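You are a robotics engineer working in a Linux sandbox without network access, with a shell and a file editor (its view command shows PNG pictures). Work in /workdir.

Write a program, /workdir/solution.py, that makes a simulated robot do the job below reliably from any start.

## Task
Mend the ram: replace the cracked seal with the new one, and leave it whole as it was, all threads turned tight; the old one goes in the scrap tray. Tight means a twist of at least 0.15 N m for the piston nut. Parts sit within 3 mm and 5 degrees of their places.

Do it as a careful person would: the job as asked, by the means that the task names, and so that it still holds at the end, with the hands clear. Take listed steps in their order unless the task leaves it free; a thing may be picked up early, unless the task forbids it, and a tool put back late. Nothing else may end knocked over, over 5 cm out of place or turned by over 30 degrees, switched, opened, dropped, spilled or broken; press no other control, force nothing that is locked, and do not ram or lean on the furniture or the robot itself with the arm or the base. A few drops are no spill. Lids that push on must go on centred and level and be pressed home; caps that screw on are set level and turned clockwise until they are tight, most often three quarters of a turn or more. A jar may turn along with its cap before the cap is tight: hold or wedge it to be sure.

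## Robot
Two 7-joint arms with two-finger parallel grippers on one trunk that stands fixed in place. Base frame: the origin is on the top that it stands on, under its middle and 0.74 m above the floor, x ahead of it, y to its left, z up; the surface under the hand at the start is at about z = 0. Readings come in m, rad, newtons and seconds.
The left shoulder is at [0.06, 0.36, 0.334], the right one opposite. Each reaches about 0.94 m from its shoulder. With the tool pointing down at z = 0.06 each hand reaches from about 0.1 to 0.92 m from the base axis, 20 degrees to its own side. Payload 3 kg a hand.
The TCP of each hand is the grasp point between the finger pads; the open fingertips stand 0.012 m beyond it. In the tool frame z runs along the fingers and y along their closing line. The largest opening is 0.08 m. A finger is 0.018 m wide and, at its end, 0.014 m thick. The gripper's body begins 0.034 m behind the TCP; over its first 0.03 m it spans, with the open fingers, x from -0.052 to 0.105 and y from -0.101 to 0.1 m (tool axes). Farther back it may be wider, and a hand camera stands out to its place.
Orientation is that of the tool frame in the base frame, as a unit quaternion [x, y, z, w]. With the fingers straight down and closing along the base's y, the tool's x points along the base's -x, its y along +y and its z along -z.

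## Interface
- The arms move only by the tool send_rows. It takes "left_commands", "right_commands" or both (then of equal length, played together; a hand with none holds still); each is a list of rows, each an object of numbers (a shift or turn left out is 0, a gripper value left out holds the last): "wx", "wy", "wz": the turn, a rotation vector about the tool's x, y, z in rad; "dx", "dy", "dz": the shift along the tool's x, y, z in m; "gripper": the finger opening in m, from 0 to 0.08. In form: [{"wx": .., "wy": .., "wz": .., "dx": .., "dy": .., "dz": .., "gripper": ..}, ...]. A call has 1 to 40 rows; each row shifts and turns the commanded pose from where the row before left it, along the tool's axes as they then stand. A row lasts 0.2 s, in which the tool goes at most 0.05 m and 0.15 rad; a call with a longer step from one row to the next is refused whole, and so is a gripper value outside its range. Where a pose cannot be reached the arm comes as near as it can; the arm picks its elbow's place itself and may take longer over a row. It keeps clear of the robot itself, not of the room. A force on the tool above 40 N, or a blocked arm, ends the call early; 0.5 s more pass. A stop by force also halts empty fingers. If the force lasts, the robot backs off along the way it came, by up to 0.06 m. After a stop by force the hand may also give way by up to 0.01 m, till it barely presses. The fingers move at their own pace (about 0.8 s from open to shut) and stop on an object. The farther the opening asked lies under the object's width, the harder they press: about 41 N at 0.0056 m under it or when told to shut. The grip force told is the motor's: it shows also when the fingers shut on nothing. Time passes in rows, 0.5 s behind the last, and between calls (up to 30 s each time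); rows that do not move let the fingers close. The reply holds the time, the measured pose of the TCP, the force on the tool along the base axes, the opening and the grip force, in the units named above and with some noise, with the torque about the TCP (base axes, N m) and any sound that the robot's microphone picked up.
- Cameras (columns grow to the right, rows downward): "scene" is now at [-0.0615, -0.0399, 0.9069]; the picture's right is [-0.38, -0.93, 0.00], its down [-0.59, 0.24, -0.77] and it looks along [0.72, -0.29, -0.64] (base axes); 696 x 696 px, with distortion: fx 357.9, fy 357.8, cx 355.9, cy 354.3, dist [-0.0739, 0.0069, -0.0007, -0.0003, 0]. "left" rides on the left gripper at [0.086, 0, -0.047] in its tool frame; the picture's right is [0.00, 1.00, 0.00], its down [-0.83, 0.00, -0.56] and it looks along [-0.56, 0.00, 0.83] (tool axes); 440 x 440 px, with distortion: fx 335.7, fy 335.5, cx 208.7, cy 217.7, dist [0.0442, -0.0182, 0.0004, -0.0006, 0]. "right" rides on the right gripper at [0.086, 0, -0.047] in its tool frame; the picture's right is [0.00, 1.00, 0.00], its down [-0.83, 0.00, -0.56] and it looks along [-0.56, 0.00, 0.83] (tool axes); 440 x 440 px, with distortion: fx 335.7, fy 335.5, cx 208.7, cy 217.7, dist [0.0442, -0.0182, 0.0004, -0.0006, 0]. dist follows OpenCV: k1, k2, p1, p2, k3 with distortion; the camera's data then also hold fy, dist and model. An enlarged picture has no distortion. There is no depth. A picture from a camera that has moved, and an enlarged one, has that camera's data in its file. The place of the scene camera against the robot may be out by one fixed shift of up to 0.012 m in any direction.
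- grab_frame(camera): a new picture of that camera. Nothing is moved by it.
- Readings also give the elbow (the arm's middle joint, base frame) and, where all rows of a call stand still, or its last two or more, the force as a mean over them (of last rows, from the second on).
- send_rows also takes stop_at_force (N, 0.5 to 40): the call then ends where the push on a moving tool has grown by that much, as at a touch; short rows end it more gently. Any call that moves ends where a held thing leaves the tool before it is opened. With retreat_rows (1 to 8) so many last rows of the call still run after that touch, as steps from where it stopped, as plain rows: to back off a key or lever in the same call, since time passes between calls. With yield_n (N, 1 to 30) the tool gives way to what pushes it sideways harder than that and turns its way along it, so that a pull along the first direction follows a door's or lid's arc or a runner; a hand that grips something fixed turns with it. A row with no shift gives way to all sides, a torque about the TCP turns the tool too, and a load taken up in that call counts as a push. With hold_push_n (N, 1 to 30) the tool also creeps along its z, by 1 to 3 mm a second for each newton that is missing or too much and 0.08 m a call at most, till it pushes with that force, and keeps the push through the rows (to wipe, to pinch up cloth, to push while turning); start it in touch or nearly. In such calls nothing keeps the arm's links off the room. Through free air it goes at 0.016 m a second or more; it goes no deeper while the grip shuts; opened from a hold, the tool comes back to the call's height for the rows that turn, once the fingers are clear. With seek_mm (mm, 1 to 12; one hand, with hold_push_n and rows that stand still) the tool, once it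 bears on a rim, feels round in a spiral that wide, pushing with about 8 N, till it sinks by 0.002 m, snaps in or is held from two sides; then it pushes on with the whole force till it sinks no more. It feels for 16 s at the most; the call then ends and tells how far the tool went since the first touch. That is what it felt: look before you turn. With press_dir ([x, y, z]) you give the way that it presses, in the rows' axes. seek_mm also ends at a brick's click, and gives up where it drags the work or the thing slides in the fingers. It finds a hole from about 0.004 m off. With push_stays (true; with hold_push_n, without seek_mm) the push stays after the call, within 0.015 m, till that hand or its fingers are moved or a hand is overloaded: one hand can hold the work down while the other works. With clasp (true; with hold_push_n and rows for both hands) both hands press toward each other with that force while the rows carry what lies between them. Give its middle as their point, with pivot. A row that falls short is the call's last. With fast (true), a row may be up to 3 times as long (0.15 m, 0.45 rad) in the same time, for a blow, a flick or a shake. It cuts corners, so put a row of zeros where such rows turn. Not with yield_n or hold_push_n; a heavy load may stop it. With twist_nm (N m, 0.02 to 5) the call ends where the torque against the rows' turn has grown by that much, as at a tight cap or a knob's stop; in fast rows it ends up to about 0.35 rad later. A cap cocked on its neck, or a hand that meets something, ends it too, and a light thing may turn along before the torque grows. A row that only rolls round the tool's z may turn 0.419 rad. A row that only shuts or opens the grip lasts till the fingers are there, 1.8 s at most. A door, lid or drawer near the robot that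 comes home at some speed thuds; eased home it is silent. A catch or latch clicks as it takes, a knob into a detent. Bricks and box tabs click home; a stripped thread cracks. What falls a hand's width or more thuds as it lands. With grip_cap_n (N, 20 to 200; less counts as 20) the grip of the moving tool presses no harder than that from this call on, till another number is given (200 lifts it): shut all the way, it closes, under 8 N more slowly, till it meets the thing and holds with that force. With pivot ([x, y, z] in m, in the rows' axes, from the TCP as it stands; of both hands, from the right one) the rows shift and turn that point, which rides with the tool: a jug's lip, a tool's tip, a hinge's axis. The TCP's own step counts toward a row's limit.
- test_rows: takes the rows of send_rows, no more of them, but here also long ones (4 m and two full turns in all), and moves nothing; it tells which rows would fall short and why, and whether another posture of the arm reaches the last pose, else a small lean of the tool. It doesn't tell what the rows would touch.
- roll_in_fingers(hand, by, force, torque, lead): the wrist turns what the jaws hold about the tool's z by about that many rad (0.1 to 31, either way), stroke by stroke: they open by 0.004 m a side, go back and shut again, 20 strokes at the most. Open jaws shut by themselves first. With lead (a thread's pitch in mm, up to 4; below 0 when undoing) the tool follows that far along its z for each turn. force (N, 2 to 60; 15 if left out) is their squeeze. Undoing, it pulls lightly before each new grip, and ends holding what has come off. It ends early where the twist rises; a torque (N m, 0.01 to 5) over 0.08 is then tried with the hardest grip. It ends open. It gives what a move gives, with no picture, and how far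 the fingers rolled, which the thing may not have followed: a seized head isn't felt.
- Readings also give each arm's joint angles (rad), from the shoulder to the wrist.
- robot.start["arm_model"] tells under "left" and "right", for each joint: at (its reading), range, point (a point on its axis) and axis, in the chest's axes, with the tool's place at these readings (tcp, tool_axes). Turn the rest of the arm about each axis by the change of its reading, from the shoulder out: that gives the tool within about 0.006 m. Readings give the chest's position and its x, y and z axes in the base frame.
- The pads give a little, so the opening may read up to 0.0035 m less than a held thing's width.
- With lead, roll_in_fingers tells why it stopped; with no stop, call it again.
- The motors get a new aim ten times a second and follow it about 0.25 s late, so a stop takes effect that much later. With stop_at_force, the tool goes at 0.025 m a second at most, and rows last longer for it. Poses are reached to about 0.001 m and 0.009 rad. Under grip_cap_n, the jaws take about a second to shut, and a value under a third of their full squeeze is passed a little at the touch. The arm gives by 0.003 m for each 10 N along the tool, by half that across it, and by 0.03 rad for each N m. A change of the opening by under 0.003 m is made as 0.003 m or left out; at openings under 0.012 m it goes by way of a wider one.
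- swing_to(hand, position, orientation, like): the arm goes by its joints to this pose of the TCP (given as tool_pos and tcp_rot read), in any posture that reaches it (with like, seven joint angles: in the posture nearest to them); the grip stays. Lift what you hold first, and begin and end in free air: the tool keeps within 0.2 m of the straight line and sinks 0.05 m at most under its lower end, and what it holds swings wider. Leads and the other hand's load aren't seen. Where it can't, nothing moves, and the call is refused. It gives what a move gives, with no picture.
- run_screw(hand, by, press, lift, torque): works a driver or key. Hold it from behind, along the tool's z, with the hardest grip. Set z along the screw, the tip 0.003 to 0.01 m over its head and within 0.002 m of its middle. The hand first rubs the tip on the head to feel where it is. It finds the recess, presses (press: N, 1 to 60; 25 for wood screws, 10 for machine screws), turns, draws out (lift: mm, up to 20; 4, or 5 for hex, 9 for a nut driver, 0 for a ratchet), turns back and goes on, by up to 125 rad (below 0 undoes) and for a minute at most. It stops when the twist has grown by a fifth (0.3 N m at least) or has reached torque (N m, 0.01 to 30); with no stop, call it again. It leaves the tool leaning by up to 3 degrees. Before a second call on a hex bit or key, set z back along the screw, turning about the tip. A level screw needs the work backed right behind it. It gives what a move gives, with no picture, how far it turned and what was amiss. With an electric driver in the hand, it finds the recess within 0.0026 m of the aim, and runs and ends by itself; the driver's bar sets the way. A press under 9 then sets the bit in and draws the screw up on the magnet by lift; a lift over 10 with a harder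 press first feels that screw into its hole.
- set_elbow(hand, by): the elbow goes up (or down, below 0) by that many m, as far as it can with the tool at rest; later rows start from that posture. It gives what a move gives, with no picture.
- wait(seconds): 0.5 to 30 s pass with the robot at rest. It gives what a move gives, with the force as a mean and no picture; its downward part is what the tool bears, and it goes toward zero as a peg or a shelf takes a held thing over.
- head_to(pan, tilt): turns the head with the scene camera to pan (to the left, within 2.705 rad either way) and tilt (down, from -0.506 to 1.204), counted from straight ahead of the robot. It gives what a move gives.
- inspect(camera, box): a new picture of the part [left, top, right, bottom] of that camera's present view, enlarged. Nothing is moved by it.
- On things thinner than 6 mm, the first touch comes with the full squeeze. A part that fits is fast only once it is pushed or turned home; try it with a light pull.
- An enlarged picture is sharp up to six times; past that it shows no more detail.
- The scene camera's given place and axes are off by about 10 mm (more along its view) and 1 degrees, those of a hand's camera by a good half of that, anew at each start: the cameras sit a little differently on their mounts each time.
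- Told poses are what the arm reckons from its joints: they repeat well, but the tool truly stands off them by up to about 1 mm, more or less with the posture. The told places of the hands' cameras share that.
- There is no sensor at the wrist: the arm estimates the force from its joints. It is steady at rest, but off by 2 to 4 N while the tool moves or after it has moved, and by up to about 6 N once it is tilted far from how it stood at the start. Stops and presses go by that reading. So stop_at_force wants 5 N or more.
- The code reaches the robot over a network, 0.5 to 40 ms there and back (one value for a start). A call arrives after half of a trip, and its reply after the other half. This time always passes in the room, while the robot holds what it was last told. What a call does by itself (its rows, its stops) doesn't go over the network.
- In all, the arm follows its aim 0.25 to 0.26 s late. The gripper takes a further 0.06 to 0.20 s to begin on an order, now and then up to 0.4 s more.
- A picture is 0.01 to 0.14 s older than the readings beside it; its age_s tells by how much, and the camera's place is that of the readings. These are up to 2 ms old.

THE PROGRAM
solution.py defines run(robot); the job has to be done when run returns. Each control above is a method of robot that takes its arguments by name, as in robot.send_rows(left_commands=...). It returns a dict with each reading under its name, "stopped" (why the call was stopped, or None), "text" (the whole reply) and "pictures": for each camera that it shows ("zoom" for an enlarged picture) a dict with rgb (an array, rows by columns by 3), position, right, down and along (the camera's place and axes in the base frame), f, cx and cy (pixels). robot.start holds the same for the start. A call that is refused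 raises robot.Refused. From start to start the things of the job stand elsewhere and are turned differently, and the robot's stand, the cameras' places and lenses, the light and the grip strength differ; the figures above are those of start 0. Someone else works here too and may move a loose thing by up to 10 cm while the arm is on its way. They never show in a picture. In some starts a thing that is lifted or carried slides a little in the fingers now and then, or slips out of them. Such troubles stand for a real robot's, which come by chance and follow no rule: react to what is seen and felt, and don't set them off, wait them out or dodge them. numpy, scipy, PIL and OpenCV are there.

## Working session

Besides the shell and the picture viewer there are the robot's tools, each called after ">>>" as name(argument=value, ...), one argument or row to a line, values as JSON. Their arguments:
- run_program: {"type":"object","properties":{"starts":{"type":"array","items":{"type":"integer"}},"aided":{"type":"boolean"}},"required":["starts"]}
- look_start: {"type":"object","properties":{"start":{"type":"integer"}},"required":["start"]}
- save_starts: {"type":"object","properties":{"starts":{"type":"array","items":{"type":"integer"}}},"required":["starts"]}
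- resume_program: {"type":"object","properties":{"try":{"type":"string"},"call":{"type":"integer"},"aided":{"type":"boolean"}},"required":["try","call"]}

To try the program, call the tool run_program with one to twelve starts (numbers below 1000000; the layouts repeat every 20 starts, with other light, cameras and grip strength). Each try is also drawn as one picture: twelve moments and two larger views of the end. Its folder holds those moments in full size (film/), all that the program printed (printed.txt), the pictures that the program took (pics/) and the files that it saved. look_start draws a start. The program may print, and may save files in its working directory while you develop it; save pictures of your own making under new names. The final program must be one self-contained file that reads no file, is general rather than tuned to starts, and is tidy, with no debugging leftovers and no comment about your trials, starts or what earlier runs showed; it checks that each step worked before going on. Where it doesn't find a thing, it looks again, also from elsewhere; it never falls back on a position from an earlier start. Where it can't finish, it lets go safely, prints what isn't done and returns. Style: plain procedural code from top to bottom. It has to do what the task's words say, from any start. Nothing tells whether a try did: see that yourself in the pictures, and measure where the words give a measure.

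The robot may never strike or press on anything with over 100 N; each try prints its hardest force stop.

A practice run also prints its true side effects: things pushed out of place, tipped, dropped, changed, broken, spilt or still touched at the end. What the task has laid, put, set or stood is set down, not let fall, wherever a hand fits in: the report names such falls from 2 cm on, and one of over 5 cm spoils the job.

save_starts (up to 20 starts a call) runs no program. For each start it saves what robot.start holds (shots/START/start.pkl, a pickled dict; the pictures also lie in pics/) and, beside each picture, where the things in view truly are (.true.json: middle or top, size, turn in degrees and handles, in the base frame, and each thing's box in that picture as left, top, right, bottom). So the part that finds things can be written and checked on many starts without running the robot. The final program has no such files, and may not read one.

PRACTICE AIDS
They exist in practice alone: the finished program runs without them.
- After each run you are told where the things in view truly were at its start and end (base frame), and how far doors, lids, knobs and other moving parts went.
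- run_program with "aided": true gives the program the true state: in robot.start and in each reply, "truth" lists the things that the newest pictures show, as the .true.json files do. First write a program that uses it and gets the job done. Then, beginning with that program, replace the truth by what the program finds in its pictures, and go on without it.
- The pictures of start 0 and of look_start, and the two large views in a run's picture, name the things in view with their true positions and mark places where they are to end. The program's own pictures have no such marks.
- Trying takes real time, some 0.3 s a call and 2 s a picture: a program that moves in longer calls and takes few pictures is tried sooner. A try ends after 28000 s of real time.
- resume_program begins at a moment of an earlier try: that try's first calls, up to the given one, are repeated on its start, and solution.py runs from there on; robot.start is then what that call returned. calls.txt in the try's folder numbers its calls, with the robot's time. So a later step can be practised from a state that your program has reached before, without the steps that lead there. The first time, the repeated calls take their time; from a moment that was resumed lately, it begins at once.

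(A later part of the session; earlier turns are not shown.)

```bash
cd /workdir && cat dev/mk.sh && wc -l dev/src/* && cat dev/src/10_head.py
```

```text
#!/bin/bash
# mk.sh [final|dev] extra...
cd /workdir/dev; m=$1; shift
if [ $m = final ]; then cat src/*.py > ../solution.py; else cat src/*.py hooks.py "$@" > ../solution.py; fi
python -m py_compile ../solution.py && wc -l ../solution.py; rm -rf ../__pycache__
  233 dev/src/10_head.py
  137 dev/src/20_arm.py
  208 dev/src/30_move.py
  262 dev/src/40_see.py
  311 dev/src/50_find.py
  224 dev/src/60_handle.py
  380 dev/src/70_job.py
 1755 total
"""Mend the ram: strip the piston, swap its cracked seal for the new one and build it up again.

The scene camera gives the lie of the bench, the hand cameras (calibrated on the ram) the exact
places. Every move is checked against a model of the arms and of what stands on the bench.
Lengths are in metres, angles in radians; a pose is a pair (position, axes as columns).
"""
import itertools

import cv2
import numpy as np
from scipy.spatial.transform import Rotation

UP = np.array([0.0, 0.0, 1.0])
LEVEL = np.eye(3)
ORIGIN = (np.zeros(3), LEVEL)
OTHER = {'right': 'left', 'left': 'right'}

# The parts: height of the underside when in place, own height, outer and bore radius, how far
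# above the underside the fingers end, and the colour.
PARTS = {
    'piston nut': dict(seat=0.1505, height=0.014, outer=0.0125, bore=0.0063, bite=0.003, colour='steel'),
    'thick washer': dict(seat=0.1455, height=0.005, outer=0.016, bore=0.0075, bite=0.0008, colour='steel'),
    'cushion sleeve': dict(seat=0.1255, height=0.020, outer=0.013, bore=0.0075, bite=0.004, colour='brown'),
    'buffer ring': dict(seat=0.1165, height=0.009, outer=0.019, bore=0.0075, bite=0.002, colour='red'),
    'piston plate': dict(seat=0.1065, height=0.010, outer=0.0245, bore=0.0075, bite=0.002, colour='steel'),
    'guide ring': dict(seat=0.098, height=0.008, outer=0.025, bore=0.0186, bite=0.002, colour='dark'),
    'backing ring': dict(seat=0.092, height=0.006, outer=0.0255, bore=0.0186, bite=0.0017, colour='white'),
    'cracked seal': dict(seat=0.082, height=0.010, outer=0.0255, bore=0.0186, bite=0.0025, colour='tan'),
    'new seal': dict(seat=0.082, height=0.010, outer=0.0257, bore=0.0186, bite=0.002, colour='azure'),
}
NUT, OLD_SEAL, NEW_SEAL = 'piston nut', 'cracked seal', 'new seal'
RINGS = ['thick washer', 'cushion sleeve', 'buffer ring', 'piston plate', 'guide ring', 'backing ring']
ROD_TOP, HUB_TOP, HUB_RADIUS = 0.169, 0.1065, 0.018
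NUT_FLATS, PITCH, THREAD_TURNS = 0.019, 0.00175, 6.05
BOLTS = list(itertools.product((-0.063, 0.063), (-0.043, 0.043)))
MAST = [((-0.035, -0.035, 0), (0.035, 0.035, 0.085)), ((-0.11, -0.028, 0.08), (0.075, 0.028, 0.107)),
        ((-0.12, -0.022, 0.1), (0.018, 0.022, 0.4)), ((-0.2, -0.03, 0.4), (-0.015, 0.03, 0.8))]
SHEET_LEAN, SHEET_HEIGHT, TRAY_FLOOR = np.radians(26), 0.297, 0.004

# Leaning this far, the palm passes the rod and the hand still stays off the bench.
LEAN = np.radians(48)
REST = np.array([0.0, -0.6, -1.2, 2.0, -0.5, 1.5, 0.3])

# The right arm, stretched upright, as balls (link, x, y, z from the shoulder, radius).
# The left arm is its mirror image.
ARM_BALLS = np.array([
    (0, -0.02, 0, -0.27, 0.1), (0, 0, 0, -0.19, 0.07), (1, 0, 0, -0.11, 0.065), (1, 0, -0.07, 0, 0.06),
    (2, 0, 0.07, 0, 0.06), (2, 0, 0, 0.12, 0.065), (3, 0, 0, 0.22, 0.06), (3, 0.08, 0.055, 0.316, 0.058),
    (4, 0.08, -0.055, 0.316, 0.058), (4, 0, 0, 0.41, 0.06), (5, 0, 0.01, 0.48, 0.06), (5, 0, 0.07, 0.55, 0.04),
    (5, 0, 0.085, 0.62, 0.04), (5, 0, 0.075, 0.7, 0.055), (6, 0, 0, 0.7, 0.055), (6, -0.088, 0, 0.665, 0.05),
    (6, -0.088, 0, 0.72, 0.05), (7, -0.088, 0, 0.78, 0.048), (7, -0.088, 0, 0.845, 0.045),
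    (7, -0.088, 0.07, 0.835, 0.045), (7, -0.088, -0.07, 0.835, 0.045), (7, 0.002, 0, 0.848, 0.025),
    (7, -0.088, 0.04, 0.9, 0.022), (7, -0.088, -0.04, 0.9, 0.022)])
BALL_LINK = ARM_BALLS[:, 0].astype(int)
BALL_RADIUS = ARM_BALLS[:, 4]
GIVE = 0.0003  # how far the arm gives for each newton
ROOMY = 0.03   # more room than this is no better
EDGE = 0.06    # change of log colour per pixel that makes an edge

STATE = {}     # the robot, its last readings, and how the job stands
ARMS = {}      # for each hand: the arm's model, what it holds, where it finds the ram
MOUNT = {}     # for each camera: its shift and turn on its mount
WOOD = {}      # for each camera: the colour of the bench
FIXED = {}     # poses of the ram, the leaflet, the tray, the block and the tube
LYING = {}     # poses of the loose parts on the bench


class Unfinished(Exception):
    """The job cannot be carried on."""


# ---------------------------------------------------------------- geometry

def turned(vector):
    return Rotation.from_rotvec(vector).as_matrix()


def turn_of(matrix):
    return Rotation.from_matrix(matrix).as_rotvec()


def unit(vector):
    return vector / np.maximum(np.linalg.norm(vector, axis=-1, keepdims=True), 1e-12)


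def wrapped(angle, period=2 * np.pi):
    return (angle + period / 2) % period - period / 2


def heading(angle):
    return np.stack([np.cos(angle), np.sin(angle), 0 * angle], -1)


def bearing(vector):
    return np.arctan2(vector[..., 1], vector[..., 0])


def circle_of(count):
    return np.arange(count) * 2 * np.pi / count


def pointing(azimuth, lean):
    """Tool axes with the fingers leaning from straight down toward an azimuth, camera in front."""
    ahead = heading(azimuth)
    x = ahead * np.cos(lean) + UP * np.sin(lean)
    z = ahead * np.sin(lean) - UP * np.cos(lean)
    return np.stack([x, np.cross(z, x), z], -1)


def facing(axis):
    """Axes whose z is the given one, turned as little as can be from level."""
    across = np.cross(UP, axis)
    size = np.linalg.norm(across, axis=-1, keepdims=True)
    return turned(unit(across + [1e-9, 0, 0]) * np.arctan2(size, axis[..., 2:]))


def tilt_of(axes):
    return float(np.arccos(min(1.0, abs(axes[2, 2]))))


def solid(pose, low, high, margin, radius=0.0, wall=None):
    """A box in a pose's axes; a radius rounds it outward in x and y, a wall makes it hollow."""
    low, high = np.array(low, float), np.array(high, float)
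    return dict(middle=pose[0] + pose[1] @ (low + high) / 2, axes=pose[1], half=(high - low) / 2,
                margin=margin, radius=radius, wall=wall)


def round_solid(pose, low, high, radius, margin, wall=None):
    return solid(pose, (0, 0, low), (0, 0, high), margin, radius, wall)


def distance(points, thing):
    """Signed distance of points from a solid."""
    x, y, z = np.moveaxis(np.abs((points - thing['middle']) @ thing['axes']) - thing['half'], -1, 0)
    flat = np.hypot(np.maximum(x, 0), np.maximum(y, 0)) + np.minimum(np.maximum(x, y), 0) - thing['radius']
    if thing['wall']:
        flat = np.maximum(flat, -flat - thing['wall'])
    return np.hypot(np.maximum(flat, 0), np.maximum(z, 0)) + np.minimum(np.maximum(flat, z), 0)


def room_for(points, radii, solids):
    """For each set of balls, the least room to the solids beyond their margins."""
    room = np.full(len(points), ROOMY)
    if not len(points):
        return room
    middle = points.mean(1)
    reach = (np.linalg.norm(points - middle[:, None], axis=2) + radii).max()
    for thing in solids:
        near = distance(middle, thing) < reach + ROOMY + thing['margin']
        if near.any():
            room[near] = np.minimum(room[near], (distance(points[near], thing) - radii).min(1) - thing['margin'])
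    return room


def skin_of(boxes, spacing):
    """Points on the faces of boxes."""
    points = []
    for box in boxes:
        grid = np.array(list(itertools.product(*[np.linspace(-1, 1, int(2 * half / spacing) + 2) for half in box['half']])))
        points.append(box['middle'] + (grid[(np.abs(grid) == 1).any(1)] * box['half']) @ box['axes'].T)
    return np.vstack(points)


def hand_boxes(pose):
    """The gripper's body with its camera, for a pose of the tool."""
    camera = (pose[0] + pose[1] @ (0.086, 0, -0.047), pose[1] @ turned((0, -0.594, 0)))
    boxes = [((-0.02, -0.102, -0.06), (0.02, 0.102, -0.034)), ((-0.03, -0.102, -0.1), (0.03, 0.102, -0.06)),
             ((-0.052, -0.016, -0.08), (-0.03, 0.016, -0.0455)), ((0.03, -0.006, -0.1), (0.085, 0.006, -0.066)),
             ((-0.042, -0.042, -0.155), (0.042, 0.042, -0.1)), ((-0.022, -0.09, -0.135), (0.022, 0.09, -0.1))]
    return [solid(pose, low, high, 0.0) for low, high in boxes] + [solid(camera, (-0.013, -0.013, -0.025), (0.013, 0.013, 0.001), 0.0)]


def finger_boxes(pose, opening):
    boxes = []
    for side, (width, thickness, back, front) in itertools.product(
            (1, -1), ((0.009, 0.014, -0.009, 0.012), (0.01, 0.02, -0.02, -0.009), (0.0105, 0.027, -0.036, -0.02))):
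        near, far = sorted((side * opening / 2, side * (opening / 2 + thickness)))
        boxes.append(solid(pose, (-width, near, back), (width, far, front), 0.0))
    return boxes


HAND_SKIN = skin_of(hand_boxes(ORIGIN), 0.013)


# ---------------------------------------------------------------- what stands on the bench

def part_solids(name, pose, margin=0.002):
    """A part's pose is that of its middle."""
    top, outer, bore = PARTS[name]['height'] / 2, PARTS[name]['outer'], PARTS[name]['bore']
    steps = [(top, NUT_FLATS / 2), (0.002 - top, outer)] if name == NUT else [(top, outer)]
    return [round_solid(pose, -top, height, radius, margin, radius - bore) for height, radius in steps]


def seated(name, ram):
    return ram[0] + UP * (PARTS[name]['seat'] + PARTS[name]['height'] / 2), ram[1]


def stack_solids(ram):
    """The rod with all that is on it."""
    return ([round_solid(ram, 0.03, ROD_TOP, 0.005, 0.006), round_solid(ram, 0.06, 0.082, 0.025, 0.004),
             round_solid(ram, 0.06, HUB_TOP, HUB_RADIUS, 0.004)]
            + [thing for name in STATE['on rod'] for thing in part_solids(name, seated(name, ram), 0.004)])


def sheet_of(leaflet):
    return leaflet[0], leaflet[1] @ turned((-SHEET_LEAN, 0, 0))


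def solids_of(name, pose):
    """What stands fast on the bench, as solids."""
    if name == 'ram':
        return ([solid(pose, (-0.075, -0.055, 0), (0.075, 0.055, 0.012), 0.002),
                 solid(pose, (-0.04, -0.026, 0), (0.04, 0.026, 0.038), 0.003),
                 solid(pose, (-0.033, -0.033, 0), (0.033, 0.033, 0.031), 0.002)]
                + [round_solid((pose[0] + pose[1] @ (*bolt, 0), LEVEL), 0, 0.02, 0.006, 0.002) for bolt in BOLTS])
    if name == 'leaflet':
        return [solid(sheet_of(pose), (-0.21, 0, 0), (0.21, 0.06, SHEET_HEIGHT), 0.012),
                solid(pose, (-0.21, 0.13, 0), (0.21, 0.195, 0.2), 0.012)]
    if name == 'tray':
        return [solid(pose, (-0.07, -0.055, 0), (0.07, 0.055, 0.032), 0.003, wall=0.003)]
    if name == 'block':
        return [solid(pose, (-0.04, -0.04, 0), (0.04, 0.04, 0.01), 0.0015), round_solid(pose, 0, 0.016, 0.015, 0.0015)]
    return [solid(pose, (-0.125, -0.04, 0), (0.125, 0.04, 0.09), 0.015)]


def bench_solids(without=()):
    """All that a hand has to keep clear of, the head's mast included, but for the things named."""
    solids = [round_solid(ORIGIN, 0, 0.055, 0.05, 0.005)] + [solid(ORIGIN, low, high, 0.007) for low, high in MAST if 'mast' not in without]
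    for name, pose in FIXED.items():
        solids += solids_of(name, pose) * (name not in without)
    if 'ram' in FIXED and 'stack' not in without:
        solids += stack_solids(FIXED['ram'])
    return solids + [thing for name, pose in LYING.items() if name not in without for thing in part_solids(name, pose)]
```

```bash
cd /workdir && cat dev/src/20_arm.py dev/src/30_move.py
```

```text
# ---------------------------------------------------------------- the arms

def load_arm(hand, start):
    model, chest = start['arm_model'][hand], np.array(start['chest position'])
    low, high = np.array(model['range']).T
    arm = ARMS[hand] = dict(
        at=np.array(model['at']), low=low, high=high, point=np.array(model['point']) + chest,
        axis=unit(np.array(model['axis'])), tcp=np.array(model['tcp']) + chest,
        tool=turned(turn_of(np.array(model['tool_axes']).T)), ram=None, holds=None)
    arm['shoulder'] = arm['point'][0]
    turns, shifts = links(hand, np.zeros((1, 7)))
    upright = arm['shoulder'] + ARM_BALLS[:, 1:4] * (1, 1 if hand == 'right' else -1, 1)
    arm['balls'] = np.einsum('kji,kj->ki', turns[0, BALL_LINK], upright - shifts[0, BALL_LINK])


def links(hand, joints):
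    """How each link is turned and shifted from where the arm's model has it."""
    arm = ARMS[hand]
    own = turned(((joints - arm['at'])[..., None] * arm['axis']).reshape(-1, 3)).reshape(-1, 7, 3, 3)
    slide = arm['point'] - np.einsum('nkij,kj->nki', own, arm['point'])
    turns, shifts = np.tile(LEVEL, (len(joints), 8, 1, 1)), np.zeros((len(joints), 8, 3))
    for k in range(7):
        shifts[:, k + 1] = shifts[:, k] + (turns[:, k] @ slide[:, k, :, None])[..., 0]
        turns[:, k + 1] = turns[:, k] @ own[:, k]
    return turns, shifts


def tool_at(hand, joints):
    turns, shifts = links(hand, np.atleast_2d(joints))
    return turns[:, 7] @ ARMS[hand]['tcp'] + shifts[:, 7], turns[:, 7] @ ARMS[hand]['tool']


def balls_at(hand, joints):
    turns, shifts = links(hand, np.atleast_2d(joints))
    return np.einsum('nkij,kj->nki', turns[:, BALL_LINK], ARMS[hand]['balls']) + shifts[:, BALL_LINK]


def strain(hand, joints):
    """How awkward postures are (near the joints' ends, twisted, or with a straight wrist), and its slope."""
    arm = ARMS[hand]
    above, below = np.exp((arm['low'] - joints) / 0.15), np.exp((joints - arm['high']) / 0.15)
    cost, slope = 3 * (above + below).sum(1), 20 * (below - above)
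    straight = np.exp(-(joints[:, 5] / 0.25) ** 2)
    slope[:, 2] += 0.6 * joints[:, 2]
    slope[:, 5] -= 32 * joints[:, 5] * straight
    return cost + 0.3 * joints[:, 2] ** 2 + straight, slope


def solve_joints(hand, places, axes, joints, steps, ease=0.15):
    """Joint angles for tool poses, from given ones on, and whether they get there."""
    arm = ARMS[hand]
    joints = np.array(joints, float)
    low, high = np.minimum(arm['low'] + 0.03, joints), np.maximum(arm['high'] - 0.03, joints)
    stuck = np.zeros(joints.shape, bool)
    for step in range(steps + 1):
        turns, shifts = links(hand, joints)
        tcp = turns[:, 7] @ arm['tcp'] + shifts[:, 7]
        miss = np.hstack([places - tcp, 0.3 * turn_of(axes @ (turns[:, 7] @ arm['tool']).transpose(0, 2, 1))])
        if step == steps:
            return joints, np.linalg.norm(miss, axis=1) < 0.002
        about = np.einsum('nkij,kj->nki', turns[:, :7], arm['axis'])
        through = np.einsum('nkij,kj->nki', turns[:, :7], arm['point']) + shifts[:, :7]
        effect = np.concatenate([np.cross(about, tcp[:, None] - through), 0.3 * about], 2) * ~stuck[..., None]
        relief = -ease * np.clip(strain(hand, joints)[1], -1, 1) * (step < 0.7 * steps)
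        rest = miss - np.einsum('nki,nk->ni', effect, relief)
        change = relief + (effect @ np.linalg.solve(effect.transpose(0, 2, 1) @ effect + 2e-4 * np.eye(6), rest[..., None]))[..., 0]
        joints += change * np.minimum(1, 0.5 / np.maximum(np.abs(change).max(1, keepdims=True), 1e-9))
        stuck = (joints < low) | (joints > high)
        joints = np.clip(joints, low, high)


def first_guesses(hand, places, axes):
    """Three postures for each pose to start from, with the last joint already rolled about right."""
    arm = ARMS[hand]
    swing = bearing(places - 0.2 * axes[:, :, 2] - arm['shoulder']) * arm['axis'][0, 2]
    guesses = []
    for twist, bend in ((0.0, 1.3), (2.0, 0.8), (-2.0, 0.8)):
        joints = np.column_stack([swing, np.tile((0.2, 0, 2.2, twist, bend, 0), (len(places), 1))])
        wanted = tool_at(hand, joints)[1].transpose(0, 2, 1) @ axes
        roll = np.arctan2(wanted[:, 1, 0] - wanted[:, 0, 1], wanted[:, 0, 0] + wanted[:, 1, 1]) * roll_sense(hand)
        middle = (arm['low'][6] + arm['high'][6]) / 2
        joints[:, 6] = middle + wrapped(roll - middle)
        guesses.append(np.clip(joints, arm['low'] + 0.03, arm['high'] - 0.03))
    return guesses


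def roll_sense(hand):
    return np.sign(ARMS[hand]['axis'][6] @ ARMS[hand]['tool'][:, 2])


def hand_room(places, axes, opening, solids, load=()):
    """Room round the hand and its load; none if it would go into the bench."""
    skin = np.vstack([HAND_SKIN, skin_of(finger_boxes(ORIGIN, opening), 0.007), *load])
    rooms = []
    for first in range(0, len(places), 500):
        points = places[first:first + 500, None] + skin @ axes[first:first + 500].transpose(0, 2, 1)
        above = (points[:, :len(HAND_SKIN), 2].min(1) > 0.003) & (points[:, :, 2].min(1) > -0.002)
        rooms.append(np.where(above, room_for(points, 0.0, solids), -1))
    return np.concatenate(rooms)


def gaps(balls, these, others, those):
    apart = np.linalg.norm(balls[:, these, None] - others[:, None, those], axis=3)
    return (apart - BALL_RADIUS[these, None] - BALL_RADIUS[those]).min((1, 2))


def arm_room(hand, joints, solids, other):
    """Room round the arm: to the bench and its things, to itself, and to the other arm's posture."""
    balls, others = balls_at(hand, joints), balls_at(OTHER[hand], other)
    arm = (BALL_LINK > 2) & (BALL_LINK < 7)
    return np.min([room_for(balls[:, arm], BALL_RADIUS[arm] + 0.008, solids),
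                   (balls[:, arm, 2] - BALL_RADIUS[arm]).min(1) - 0.01,
                   gaps(balls, BALL_LINK >= 6, balls, BALL_LINK <= 3) - 0.012,
                   gaps(balls, BALL_LINK < 7, others, BALL_LINK >= 0) - 0.015,
                   gaps(balls, BALL_LINK == 7, others, BALL_LINK < 7) - 0.015], 0)


def tightness(room):
    return np.where(room > 0, 2 * (1 - np.minimum(room, ROOMY) / ROOMY) ** 2, np.inf)


def postures(hand, places, axes, opening, solids, like=None):
    """The easiest posture for each tool pose, and its cost (infinite where there is none)."""
    cost = tightness(hand_room(places, axes, opening, solids))
    best, least = np.zeros((len(places), 7)), np.full(len(places), np.inf)
    free = np.flatnonzero(np.isfinite(cost) & (np.linalg.norm(places - ARMS[hand]['shoulder'], axis=1) < 0.97))
    if not len(free):
        return best, least
    guesses = first_guesses(hand, places[free], axes[free]) if like is None else [np.broadcast_to(like, best.shape)[free]]
    for guess in guesses:
        joints, there = solve_joints(hand, places[free], axes[free], guess, 40 if like is None else 20)
        total = np.where(there, cost[free] + strain(hand, joints)[0] + tightness(arm_room(hand, joints, solids, REST)), np.inf)
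        better = total < least[free]
        best[free[better]], least[free[better]] = joints[better], total[better]
    return best, least


# ---------------------------------------------------------------- moving

def call(control, **arguments):
    reply = getattr(STATE['robot'], control)(**arguments)
    if 'left_tool_pos' in reply:
        STATE['readings'] = reply
    return reply


def pose_of(hand):
    readings = STATE['readings']
    return np.array(readings[hand + '_tool_pos']), Rotation.from_quat(readings[hand + '_tcp_rot']).as_matrix()


def joints_of(hand):
    return np.array(STATE['readings'][hand + '_joint angles'])


def opening_of(hand):
    return STATE['readings'][hand + '_opening']


def shifted(pose, vector):
    return pose[0] + vector, pose[1]


def line(start, end, step=0.035, long_way=False):
    """Poses from one (left out) to another; the turn about the vertical goes the short or the long way."""
    spin = wrapped(bearing(end[1][:, 1]) - bearing(start[1][:, 1]))
    spin -= 2 * np.pi * np.sign(spin) * long_way
    rest = turn_of(start[1].T @ turned(-UP * spin) @ end[1])
    count = int(np.ceil(max(np.linalg.norm(end[0] - start[0]) / step, (abs(spin) + np.linalg.norm(rest)) / 0.14, 1e-3)))
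    return [(start[0] + (end[0] - start[0]) * share, turned(UP * spin * share) @ start[1] @ turned(rest * share))
            for share in np.arange(1, count + 1) / count]


def rows_through(poses):
    return [dict(zip(('dx', 'dy', 'dz', 'wx', 'wy', 'wz'), map(float, [*(b[0] - a[0]) @ a[1], *turn_of(a[1].T @ b[1])])))
            for a, b in zip(poses, poses[1:])]


def send(hand, rows, **options):
    """Plays rows; tells whether they ran to their end."""
    for first in range(0, len(rows), 40):
        if call('send_rows', **{hand + '_commands': rows[first:first + 40]}, **options)['stopped']:
            return False
    return True


def within_reach(hand, poses):
    """The robot's own word on a path that begins where the hand is."""
    rows = rows_through(poses[:-1:len(poses) // 39 + 1] + poses[-1:])
    return 'fall short' not in call('test_rows', **{hand + '_commands': rows})['text']


def run_along(hand, poses):
    return send(hand, rows_through(poses)) and np.linalg.norm(pose_of(hand)[0] - poses[-1][0]) < 0.01


def move(hand, goal, step=0.03, **options):
    start = pose_of(hand)
    return send(hand, rows_through([start] + line(start, goal, step)) + [{}], **options)


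def lift(hand, height, step=0.03, **options):
    return move(hand, shifted(pose_of(hand), UP * height), step, **options)


def settle(hand, goal, within=0.0003):
    """Takes out what the arm falls short of a pose."""
    for _ in range(4):
        place, axes = pose_of(hand)
        if np.linalg.norm(goal[0] - place) < within and np.linalg.norm(turn_of(axes.T @ goal[1])) < 0.012:
            break
        move(hand, goal, 0.01)


def unwind(hand, joints):
    """Rolls the wrist back to where it stands in a posture."""
    roll = (joints[6] - joints_of(hand)[6]) * roll_sense(hand)
    count = int(abs(roll) / 0.3) + 1
    send(hand, [{'wz': float(roll / count)}] * count)


def open_to(hand, opening):
    send(hand, [{'gripper': float(min(opening, 0.08))}])
    ARMS[hand]['holds'] = None


def load_of(hand):
    """Points round the part that the hand holds, in tool axes."""
    if not ARMS[hand]['holds']:
        return []
    name, (place, axes) = ARMS[hand]['holds']
    rim = PARTS[name]['outer'] * heading(circle_of(16))
    return [place + (rim * size + UP * side * PARTS[name]['height'] / 2) @ axes.T for side in (1, -1) for size in (1, 0.5)]


def surroundings(hand, without=()):
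    other = pose_of(OTHER[hand])
    return bench_solids(without) + hand_boxes(other) + finger_boxes(other, opening_of(OTHER[hand]))


def follow(hand, joints, poses, solids, room=0.0):
    """The posture at the end of a path, or None where the arm can't follow it freely."""
    places, axes = map(np.array, zip(*poses))
    rooms = hand_room(places, axes, opening_of(hand), solids, load_of(hand))
    if rooms.min() < min(room, rooms[0] - 0.001, max(rooms[-1] - 0.001, 0)):
        return None
    track = [joints]
    for k in range(1, len(poses)):
        following, there = solve_joints(hand, places[k:k + 1], axes[k:k + 1], [track[-1]], 4, 0.02)
        if not there[0] or np.abs(following[0] - track[-1]).max() > 0.7:
            return None
        track.append(following[0])
    rooms = arm_room(hand, np.array(track), solids, joints_of(OTHER[hand]))
    return track[-1] if rooms.min() > min(-0.005, rooms[0] - 0.002) else None


def glide(hand, goal, joints):
    """Goes up, across and down to a pose, as low as there is room; tells whether it got there."""
    start, solids = pose_of(hand), surroundings(hand)
    floor = max(start[0][2], goal[0][2])
    for long_way, height in itertools.product((False, True), [0.0, floor] + [z for z in (0.08, 0.13, 0.21, 0.26, 0.33, 0.4) if z > floor]):
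        over = [shifted(pose, UP * max(height - pose[0][2], 0)) for pose in (start, goal)]
        path = [start] + line(start, over[0]) + [over[0]] + line(over[0], over[1], long_way=long_way) + [over[1]] + line(over[1], goal)
        end = follow(hand, joints_of(hand), path, solids, 0.012)
        if end is not None and np.abs(end - joints).max() < 1.5 and within_reach(hand, path):
            return run_along(hand, path)
    return False


def ways_up(hand, pose, joints):
    """Paths from a pose up into free air, with the posture at their end; the most direct ones first."""
    outward, solids = bearing(pose[0] - ARMS[hand]['shoulder']), surroundings(hand)
    asides = [np.zeros(3)] + [far * heading(outward + turn) for far in (0.1, 0.2) for turn in (np.pi, 0, 0.7, -0.7, 1.4, -1.4)]
    for aside, low, high in itertools.product(asides, (0.12, 0.0), (0.35, 0.3)):
        half = shifted(pose, UP * max(0.0, low - pose[0][2]))
        top = shifted(pose, UP * max(0.0, high - pose[0][2]) + aside)
        path = [pose] + line(pose, half) + line(half, top)
        end = follow(hand, joints, path, solids)
        if end is not None:
            yield path, end


def swing(hand, goal, joints):
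    """Goes by the joints to a pose in free air."""
    between = np.linspace(joints_of(hand), joints, 30)
    if hand_room(*tool_at(hand, between), 0.08, bench_solids()).min() < 0:
        return False
    try:
        return not call('swing_to', hand=hand, position=goal[0].tolist(), like=joints.tolist(),
                        orientation=Rotation.from_matrix(goal[1]).as_quat().tolist())['stopped']
    except STATE['robot'].Refused:
        return False


def rise(hand):
    """Brings the hand up into free air."""
    if pose_of(hand)[0][2] > 0.33:
        return True
    for path, _ in itertools.islice(ways_up(hand, pose_of(hand), joints_of(hand)), 12):
        if within_reach(hand, path):
            return run_along(hand, path)
    return False


def ready_posture(hand, turn):
    joints = np.array([turn, -0.3, 0.0, 1.9, 0.0, 1.5, 0.0])
    return tuple(value[0] for value in tool_at(hand, joints)), joints


def travel(hand, goal, joints):
    """Takes the hand to a pose, in about the given posture; tells whether it got there."""
    load = ARMS[hand]['holds']
    if glide(hand, goal, joints):
        return True
    if (load and not still_holds(hand)) or not rise(hand):
        return False
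    for path, top in itertools.islice(ways_up(hand, goal, joints), 3):
        if swing(hand, path[-1], top) or (swing(hand, *ready_posture(hand, (top[0] + joints_of(hand)[0]) / 2)) and swing(hand, path[-1], top)):
            path = [pose_of(hand), *path[::-1]]
            if follow(hand, joints_of(hand), path, surroundings(hand)) is not None and within_reach(hand, path):
                return run_along(hand, path)
        if load and not still_holds(hand):
            break
    return False


def rest(hand):
    """Takes the arm off to its side, out of the work and out of the head's view."""
    goal = tuple(value[0] for value in tool_at(hand, REST))
    if np.abs(joints_of(hand) - REST).max() < 0.3:
        return
    if not rise(hand):
        lift(hand, 0.33 - pose_of(hand)[0][2], stop_at_force=10)
    if not (swing(hand, goal, REST) or (swing(hand, *ready_posture(hand, 0.0)) and swing(hand, goal, REST))):
        raise Unfinished(f'the {hand} arm finds no way to its side')


def still_holds(hand):
    load = ARMS[hand]['holds']
    if load and STATE['readings'][hand + '_grasp_force'] > 8 and opening_of(hand) > 1.2 * PARTS[load[0]]['outer']:
        return True
    ARMS[hand]['holds'] = None
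    return False
```

```bash
cd /workdir && cat dev/src/40_see.py
```

```text
# ---------------------------------------------------------------- pictures

def picture(camera, box=None):
    """A new picture as log colours, with its camera and what of the hand is in the way."""
    reply = call('grab_frame', camera=camera) if box is None else call('inspect', camera=camera, box=box)
    return view_of(camera, next(iter(reply['pictures'].values())))


def view_of(camera, shot):
    colours = np.log(cv2.GaussianBlur(np.asarray(shot['rgb'], np.float32), (0, 0), 0.8) + 12)
    screens = [] if camera == 'scene' else finger_boxes(pose_of(camera), opening_of(camera) - 0.003)
    return dict(camera=camera, colours=colours, focal=np.array([shot['f'], shot.get('fy', shot['f'])]),
                centre=np.array([shot['cx'], shot['cy']]), lens=np.array(shot.get('dist', [0.0] * 5)),
                place=np.array(shot['position']), screens=screens, fields={},
                axes=turned(turn_of(np.column_stack([shot['right'], shot['down'], shot['along']]))))


def eye_of(view):
    """The camera's pose, corrected for how it sits on its mount."""
    mount = MOUNT[view['camera']]
    return view['place'] + view['axes'] @ mount[:3], view['axes'] @ turned(mount[3:])


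def project(view, points):
    place, axes = eye_of(view)
    local = (points - place) @ axes
    depth = np.maximum(local[..., 2], 0.01)
    x, y = np.clip(local[..., 0] / depth, -1.6, 1.6), np.clip(local[..., 1] / depth, -1.6, 1.6)
    k1, k2, p1, p2, _ = view['lens']
    square = x * x + y * y
    swell = 1 + square * (k1 + k2 * square)
    return np.stack([x * swell + 2 * p1 * x * y + p2 * (square + 2 * x * x),
                     y * swell + 2 * p2 * x * y + p1 * (square + 2 * y * y)], -1) * view['focal'] + view['centre']


def in_frame(view, pixels):
    return ((pixels > 3) & (pixels < len(view['colours']) - 4)).all(-1)


def sample(image, pixels):
    """Values of an image at pixels (two axes of them); zero outside."""
    return cv2.remap(image, np.ascontiguousarray(pixels, np.float32), None, cv2.INTER_LINEAR)


def pixels_per_metre(view, place):
    eye = eye_of(view)
    return view['focal'][0] / max((place - eye[0]) @ eye[1][:, 2], 0.05)


def close_up(place, radius, view):
    """An enlarged picture from the head of what lies round a place in a full one."""
    size = len(view['colours'])
    half = np.clip(radius * pixels_per_metre(view, place), size / 12, size / 2)
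    middle = np.clip(project(view, place), half, size - half)
    return picture('scene', [int(value) for value in (*(middle - half), *(middle + half))])


def in_sight(eye, points, solids):
    """Which points have nothing between them and a camera's place."""
    length = np.linalg.norm(eye - points, axis=-1)
    way, free = (eye - points) / length[:, None], np.ones(len(points), bool)
    for thing in solids:
        size = np.linalg.norm(thing['half'] + [thing['radius'], thing['radius'], 0])
        nearest = ((thing['middle'] - points) * way).sum(1)
        near = free & (np.linalg.norm(points + way * nearest[:, None] - thing['middle'], axis=1) < size)
        if near.any():
            steps = np.clip(nearest[near, None] + np.linspace(-size, size, 60), 0.001, length[near, None])
            free[near] = (distance(points[near, None] + steps[..., None] * way[near, None], thing) > -0.0004).all(1)
    return free


def tones(view, colours):
    """Redness, blueness and lightness of log colours, counted from those of the bench's wood."""
    red, green, blue = np.moveaxis(colours - WOOD[view['camera']], -1, 0)
    return red - green, blue - green, green


def has_colour(view, colour):
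    """A picture that is 1 where the view has a colour."""
    if colour not in view['fields']:
        red, blue, light = tones(view, cv2.GaussianBlur(view['colours'], (0, 0), 0.8))
        grey = (red < -0.1) & (red > -0.4) & (blue > 0.15) & (blue < 0.5)
        view['fields'][colour] = {
            'wood': (np.abs(red - 0.02) < 0.12) & (blue > -0.2) & (blue < 0.15) & (np.abs(light + 0.1) < 0.6),
            'blue': blue - red > 0.8, 'azure': (blue - red > 0.8) * np.where(blue + light > 0.5, 1, 0.4),
            'red': (red > 0.28) & (blue > 0.08),
            'orange': (red > 0.3) & (blue < 0.0), 'brown': (red > -0.1) & (red < 0.3) & (blue < -0.08),
            'tan': (np.abs(red - 0.02) < 0.07) & (blue < -0.04) & (blue > -0.2) & (light > -0.6),
            'steel': grey, 'dark': (red < -0.1) & (blue > 0.15) & (light < -0.25), 'white': grey & (light > -0.15)}[colour].astype(np.float32)
    return view['fields'][colour]


def learn_wood(view, middle):
    spots = grid_round(middle, 0.3, 0.01)
    pixels = project(view, spots)
    colours = sample(view['colours'], pixels[None])[0][in_frame(view, pixels)]
    warmth = colours[:, 0] - colours[:, 2]
    low, high = np.percentile(warmth, (50, 90))
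    WOOD[view['camera']] = np.median(colours[(warmth >= low) & (warmth <= high)], 0)


def grid_round(middle, radius, step):
    ticks = np.arange(-round(radius / step), round(radius / step) + 1) * step
    spots = np.stack(np.broadcast_arrays(ticks[:, None], ticks[None], 0.0), -1).reshape(-1, 3)
    return middle + spots[np.linalg.norm(spots, axis=1) <= radius + 1e-9]


# ---------------------------------------------------------------- outlines, and laying them on pictures

def rim(radius, height, count, middle=(0, 0)):
    """An outline is an array of points, each with the edge's direction."""
    angles = circle_of(count)
    return np.stack([radius * heading(angles) + (*middle, height), heading(angles + np.pi / 2)], 1)


def polygon(corners, count):
    corners = np.array(corners, float)
    sides = np.roll(corners, -1, 0) - corners
    points = corners[:, None] + sides[:, None] * np.linspace(0.12, 0.88, count)[:, None]
    return np.stack([points, np.broadcast_to(unit(sides)[:, None], points.shape)], 2).reshape(-1, 2, 3)


def oblong(x, y, height, count, middle=(0, 0)):
    return polygon(np.array([(x, y, 0), (-x, y, 0), (-x, -y, 0), (x, -y, 0)]) + (*middle, height), count)


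def hexagon(height, count):
    return polygon(NUT_FLATS / np.sqrt(3) * heading(circle_of(6) + np.pi / 6) + UP * height, count)


def placed(outline, pose):
    return outline @ pose[1].T + [pose[0], (0, 0, 0)]


def edge_field(view, blur):
    """How clearly, and which way, edges run at each pixel (as a doubled angle)."""
    if blur not in view['fields']:
        down, across = np.gradient(view['colours'], axis=(0, 1))
        xx, yy, xy = (across * across).sum(2), (down * down).sum(2), (across * down).sum(2)
        field = np.dstack([yy - xx, -2 * xy]) / (xx + yy + EDGE ** 2)[..., None]
        view['fields'][blur] = cv2.GaussianBlur(field, (0, 0), blur)
    return view['fields'][blur]


def edge_scores(view, outline, places, axes, slack):
    """For one turn and many places: how well an outline lies on edges, give or take some slack."""
    field = edge_field(view, round(max(0.6, 0.5 * slack * pixels_per_metre(view, places.mean(0))), 1))
    points, along = np.moveaxis(outline @ axes.T, 1, 0)
    scores = []
    for first in range(0, len(places), 4000):
        spots = places[first:first + 4000, None] + points
        pixels = project(view, spots)
        x, y = np.moveaxis(unit(project(view, spots + 1e-3 * along) - pixels), -1, 0)
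        found = sample(field, pixels)
        scores.append((found[..., 0] * (x * x - y * y) + found[..., 1] * 2 * x * y).mean(1))
    return np.concatenate(scores)


def colour_shares(view, colour, points, places):
    """For many places: the share of some points round each that show a colour; a few may be out of the frame."""
    shares = [[]]
    for first in range(0, len(places), 4000):
        pixels = project(view, places[first:first + 4000, None] + points)
        inside = in_frame(view, pixels)
        shares.append((sample(has_colour(view, colour), pixels) * inside).mean(1) / np.maximum(inside.mean(1), 0.65))
    return np.concatenate(shares)


def colour_scores(view, patches, places, axes):
    """A patch is a colour, points of a thing that show it, and the share of them that has to."""
    return np.mean([colour_shares(view, colour, points @ axes.T, places) for colour, points, _ in patches], 0)


def best_poses(views, outline, patches, choices, slack, count, apart):
    """The few poses, some way apart, that lay an outline and its colours best. A choice is (places, axes)."""
    ranked = []
    for places, axes in choices:
        for colour, points, share in patches:
            places = places[colour_shares(views[0], colour, points @ axes.T, places) > share]
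        if len(places):
            scores = sum(edge_scores(view, outline, places, axes, slack) + 0.5 * colour_scores(view, patches, places, axes) for view in views)
            ranked += [(scores[k], (places[k], axes)) for k in np.argsort(-scores)[:20]]
    poses = []
    for _, pose in sorted(ranked, key=lambda entry: -entry[0]):
        if len(poses) < count and all(np.linalg.norm(pose[0] - other[0]) + 0.025 * np.linalg.norm(pose[1][:, 2] - other[1][:, 2]) > apart
                                      for other in poses):
            poses.append(pose)
    return poses


def match_edges(view, outline, reach):
    """For each point of an outline: the nearest clear edge across it, its normal and its strength."""
    pixels = project(view, outline[:, 0])
    along = unit(project(view, outline[:, 0] + 1e-4 * outline[:, 1]) - pixels)
    normals = along[:, ::-1] * (1, -1)
    steps = np.arange(-reach - 1, reach + 1.01, 0.5)
    across = np.clip(pixels[:, None] + steps[:, None] * normals[:, None], 0, len(view['colours']) - 1)
    profile = sample(view['colours'], across)
    slope = np.linalg.norm(profile[:, 2:] - profile[:, :-2], axis=2)
    sideways = np.linalg.norm(sample(view['colours'], across + along[:, None] / 2) - sample(view['colours'], across - along[:, None] / 2), axis=2)
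    peak = (slope[:, 1:-1] >= np.maximum(slope[:, :-2], slope[:, 2:])) & (slope[:, 1:-1] > 1.7 * sideways[:, 2:-2])
    index = np.argmax(peak * np.sqrt(np.minimum(slope[:, 1:-1], 6 * EDGE)) * np.exp(-(steps[2:-2] / reach) ** 2), 1)
    each = np.arange(len(index))
    before, strength, after = (slope[each, index + k] for k in range(3))
    offset = steps[index + 2] + np.clip(0.25 * (before - after) / np.minimum(before - 2 * strength + after, -1e-6), -0.5, 0.5)
    return pixels + offset[:, None] * normals, normals, strength * peak[each, index]


def fit(views, outline, body, pose, spread, slack, solids=(), frame=LEVEL):
    """Lays an outline on the edges of some views, and tells the pose, the share of the outline in
    sight that found an edge, and the share in sight.

    body(pose) gives the solids of the thing itself; spread is how far the pose may be off (shift
    and turn, in the axes of frame); slack is how far away edges are sought at first. Of several
    views each may see the thing a little aside.
    """
    spread = np.r_[spread, np.full(3 * len(views), 0.0007 * (len(views) > 1))]
    free, change = np.flatnonzero(spread), np.zeros(len(spread))

    def pose_with(change, k=None):
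        aside = 0 if k is None else change[6 + 3 * k:9 + 3 * k]
        return pose[0] + frame @ change[:3] + aside, turned(frame @ change[3:6]) @ pose[1]

    def misses(change):
        return np.concatenate([((project(views[k], placed(outline[seen], pose_with(change, k))[:, 0]) - targets) * normals).sum(1)
                               for k, seen, targets, normals, _, _ in matches])

    for share in (1, 0.7, 0.45, 0.25, 0, 0):
        matches = []
        for k, view in enumerate(views):
            edges = placed(outline, pose_with(change, k))
            seen = in_frame(view, project(view, edges[:, 0]))
            seen[seen] = in_sight(eye_of(view)[0], edges[seen, 0], [*body(pose_with(change, k)), *solids, *view['screens']])
            if seen.any():
                reach = max(2.0, round(max(share * slack, 0.0007) * pixels_per_metre(view, pose[0])))
                matches.append((k, seen, *match_edges(view, edges[seen], reach), np.full(seen.sum(), reach)))
        if not matches:
            return pose, 0.0, 0.0
        strength, reach = (np.concatenate([match[k] for match in matches]) for k in (4, 5))
        for _ in range(3):
            miss = misses(change)
            effect = np.column_stack([(misses(change + 1e-5 * np.eye(len(change))[k]) - miss) / 1e-5 for k in free])
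            weight = np.minimum(strength / (2 * EDGE), 1) ** 2 / (1 + (3.5 * miss / reach) ** 2) / reach ** 2
            change[free] -= np.linalg.solve(effect.T @ (effect * weight[:, None]) + np.diag(spread[free] ** -2),
                                            effect.T @ (weight * miss) + change[free] / spread[free] ** 2)
    found = (np.abs(misses(change)) < 0.5 * reach) & (strength > 0.8 * EDGE)
    return pose_with(change), found.mean(), len(found) / len(outline) / len(views)


def best_of(results):
    return max(results, key=lambda result: result[0])


def match(views, looks, body, choices, slack, spread, solids, frame=LEVEL):
    """Finds a thing among some choices of pose; tells how well it matches (from 0 to 1) and its pose."""
    outline, patches = looks[:2]
    results = [(0.0, None)]
    for start in best_poses(views, outline, patches, choices, slack, 2 + 2 * len(views), 1.5 * slack):
        pose, found, seen = fit(views, outline, body, start, spread, 1.3 * slack, solids, frame)
        results.append((min(1, 3 * seen) * (found + colour_scores(views[0], patches, pose[0][None], pose[1])[0]) / 2, pose))
    return best_of(results)
```

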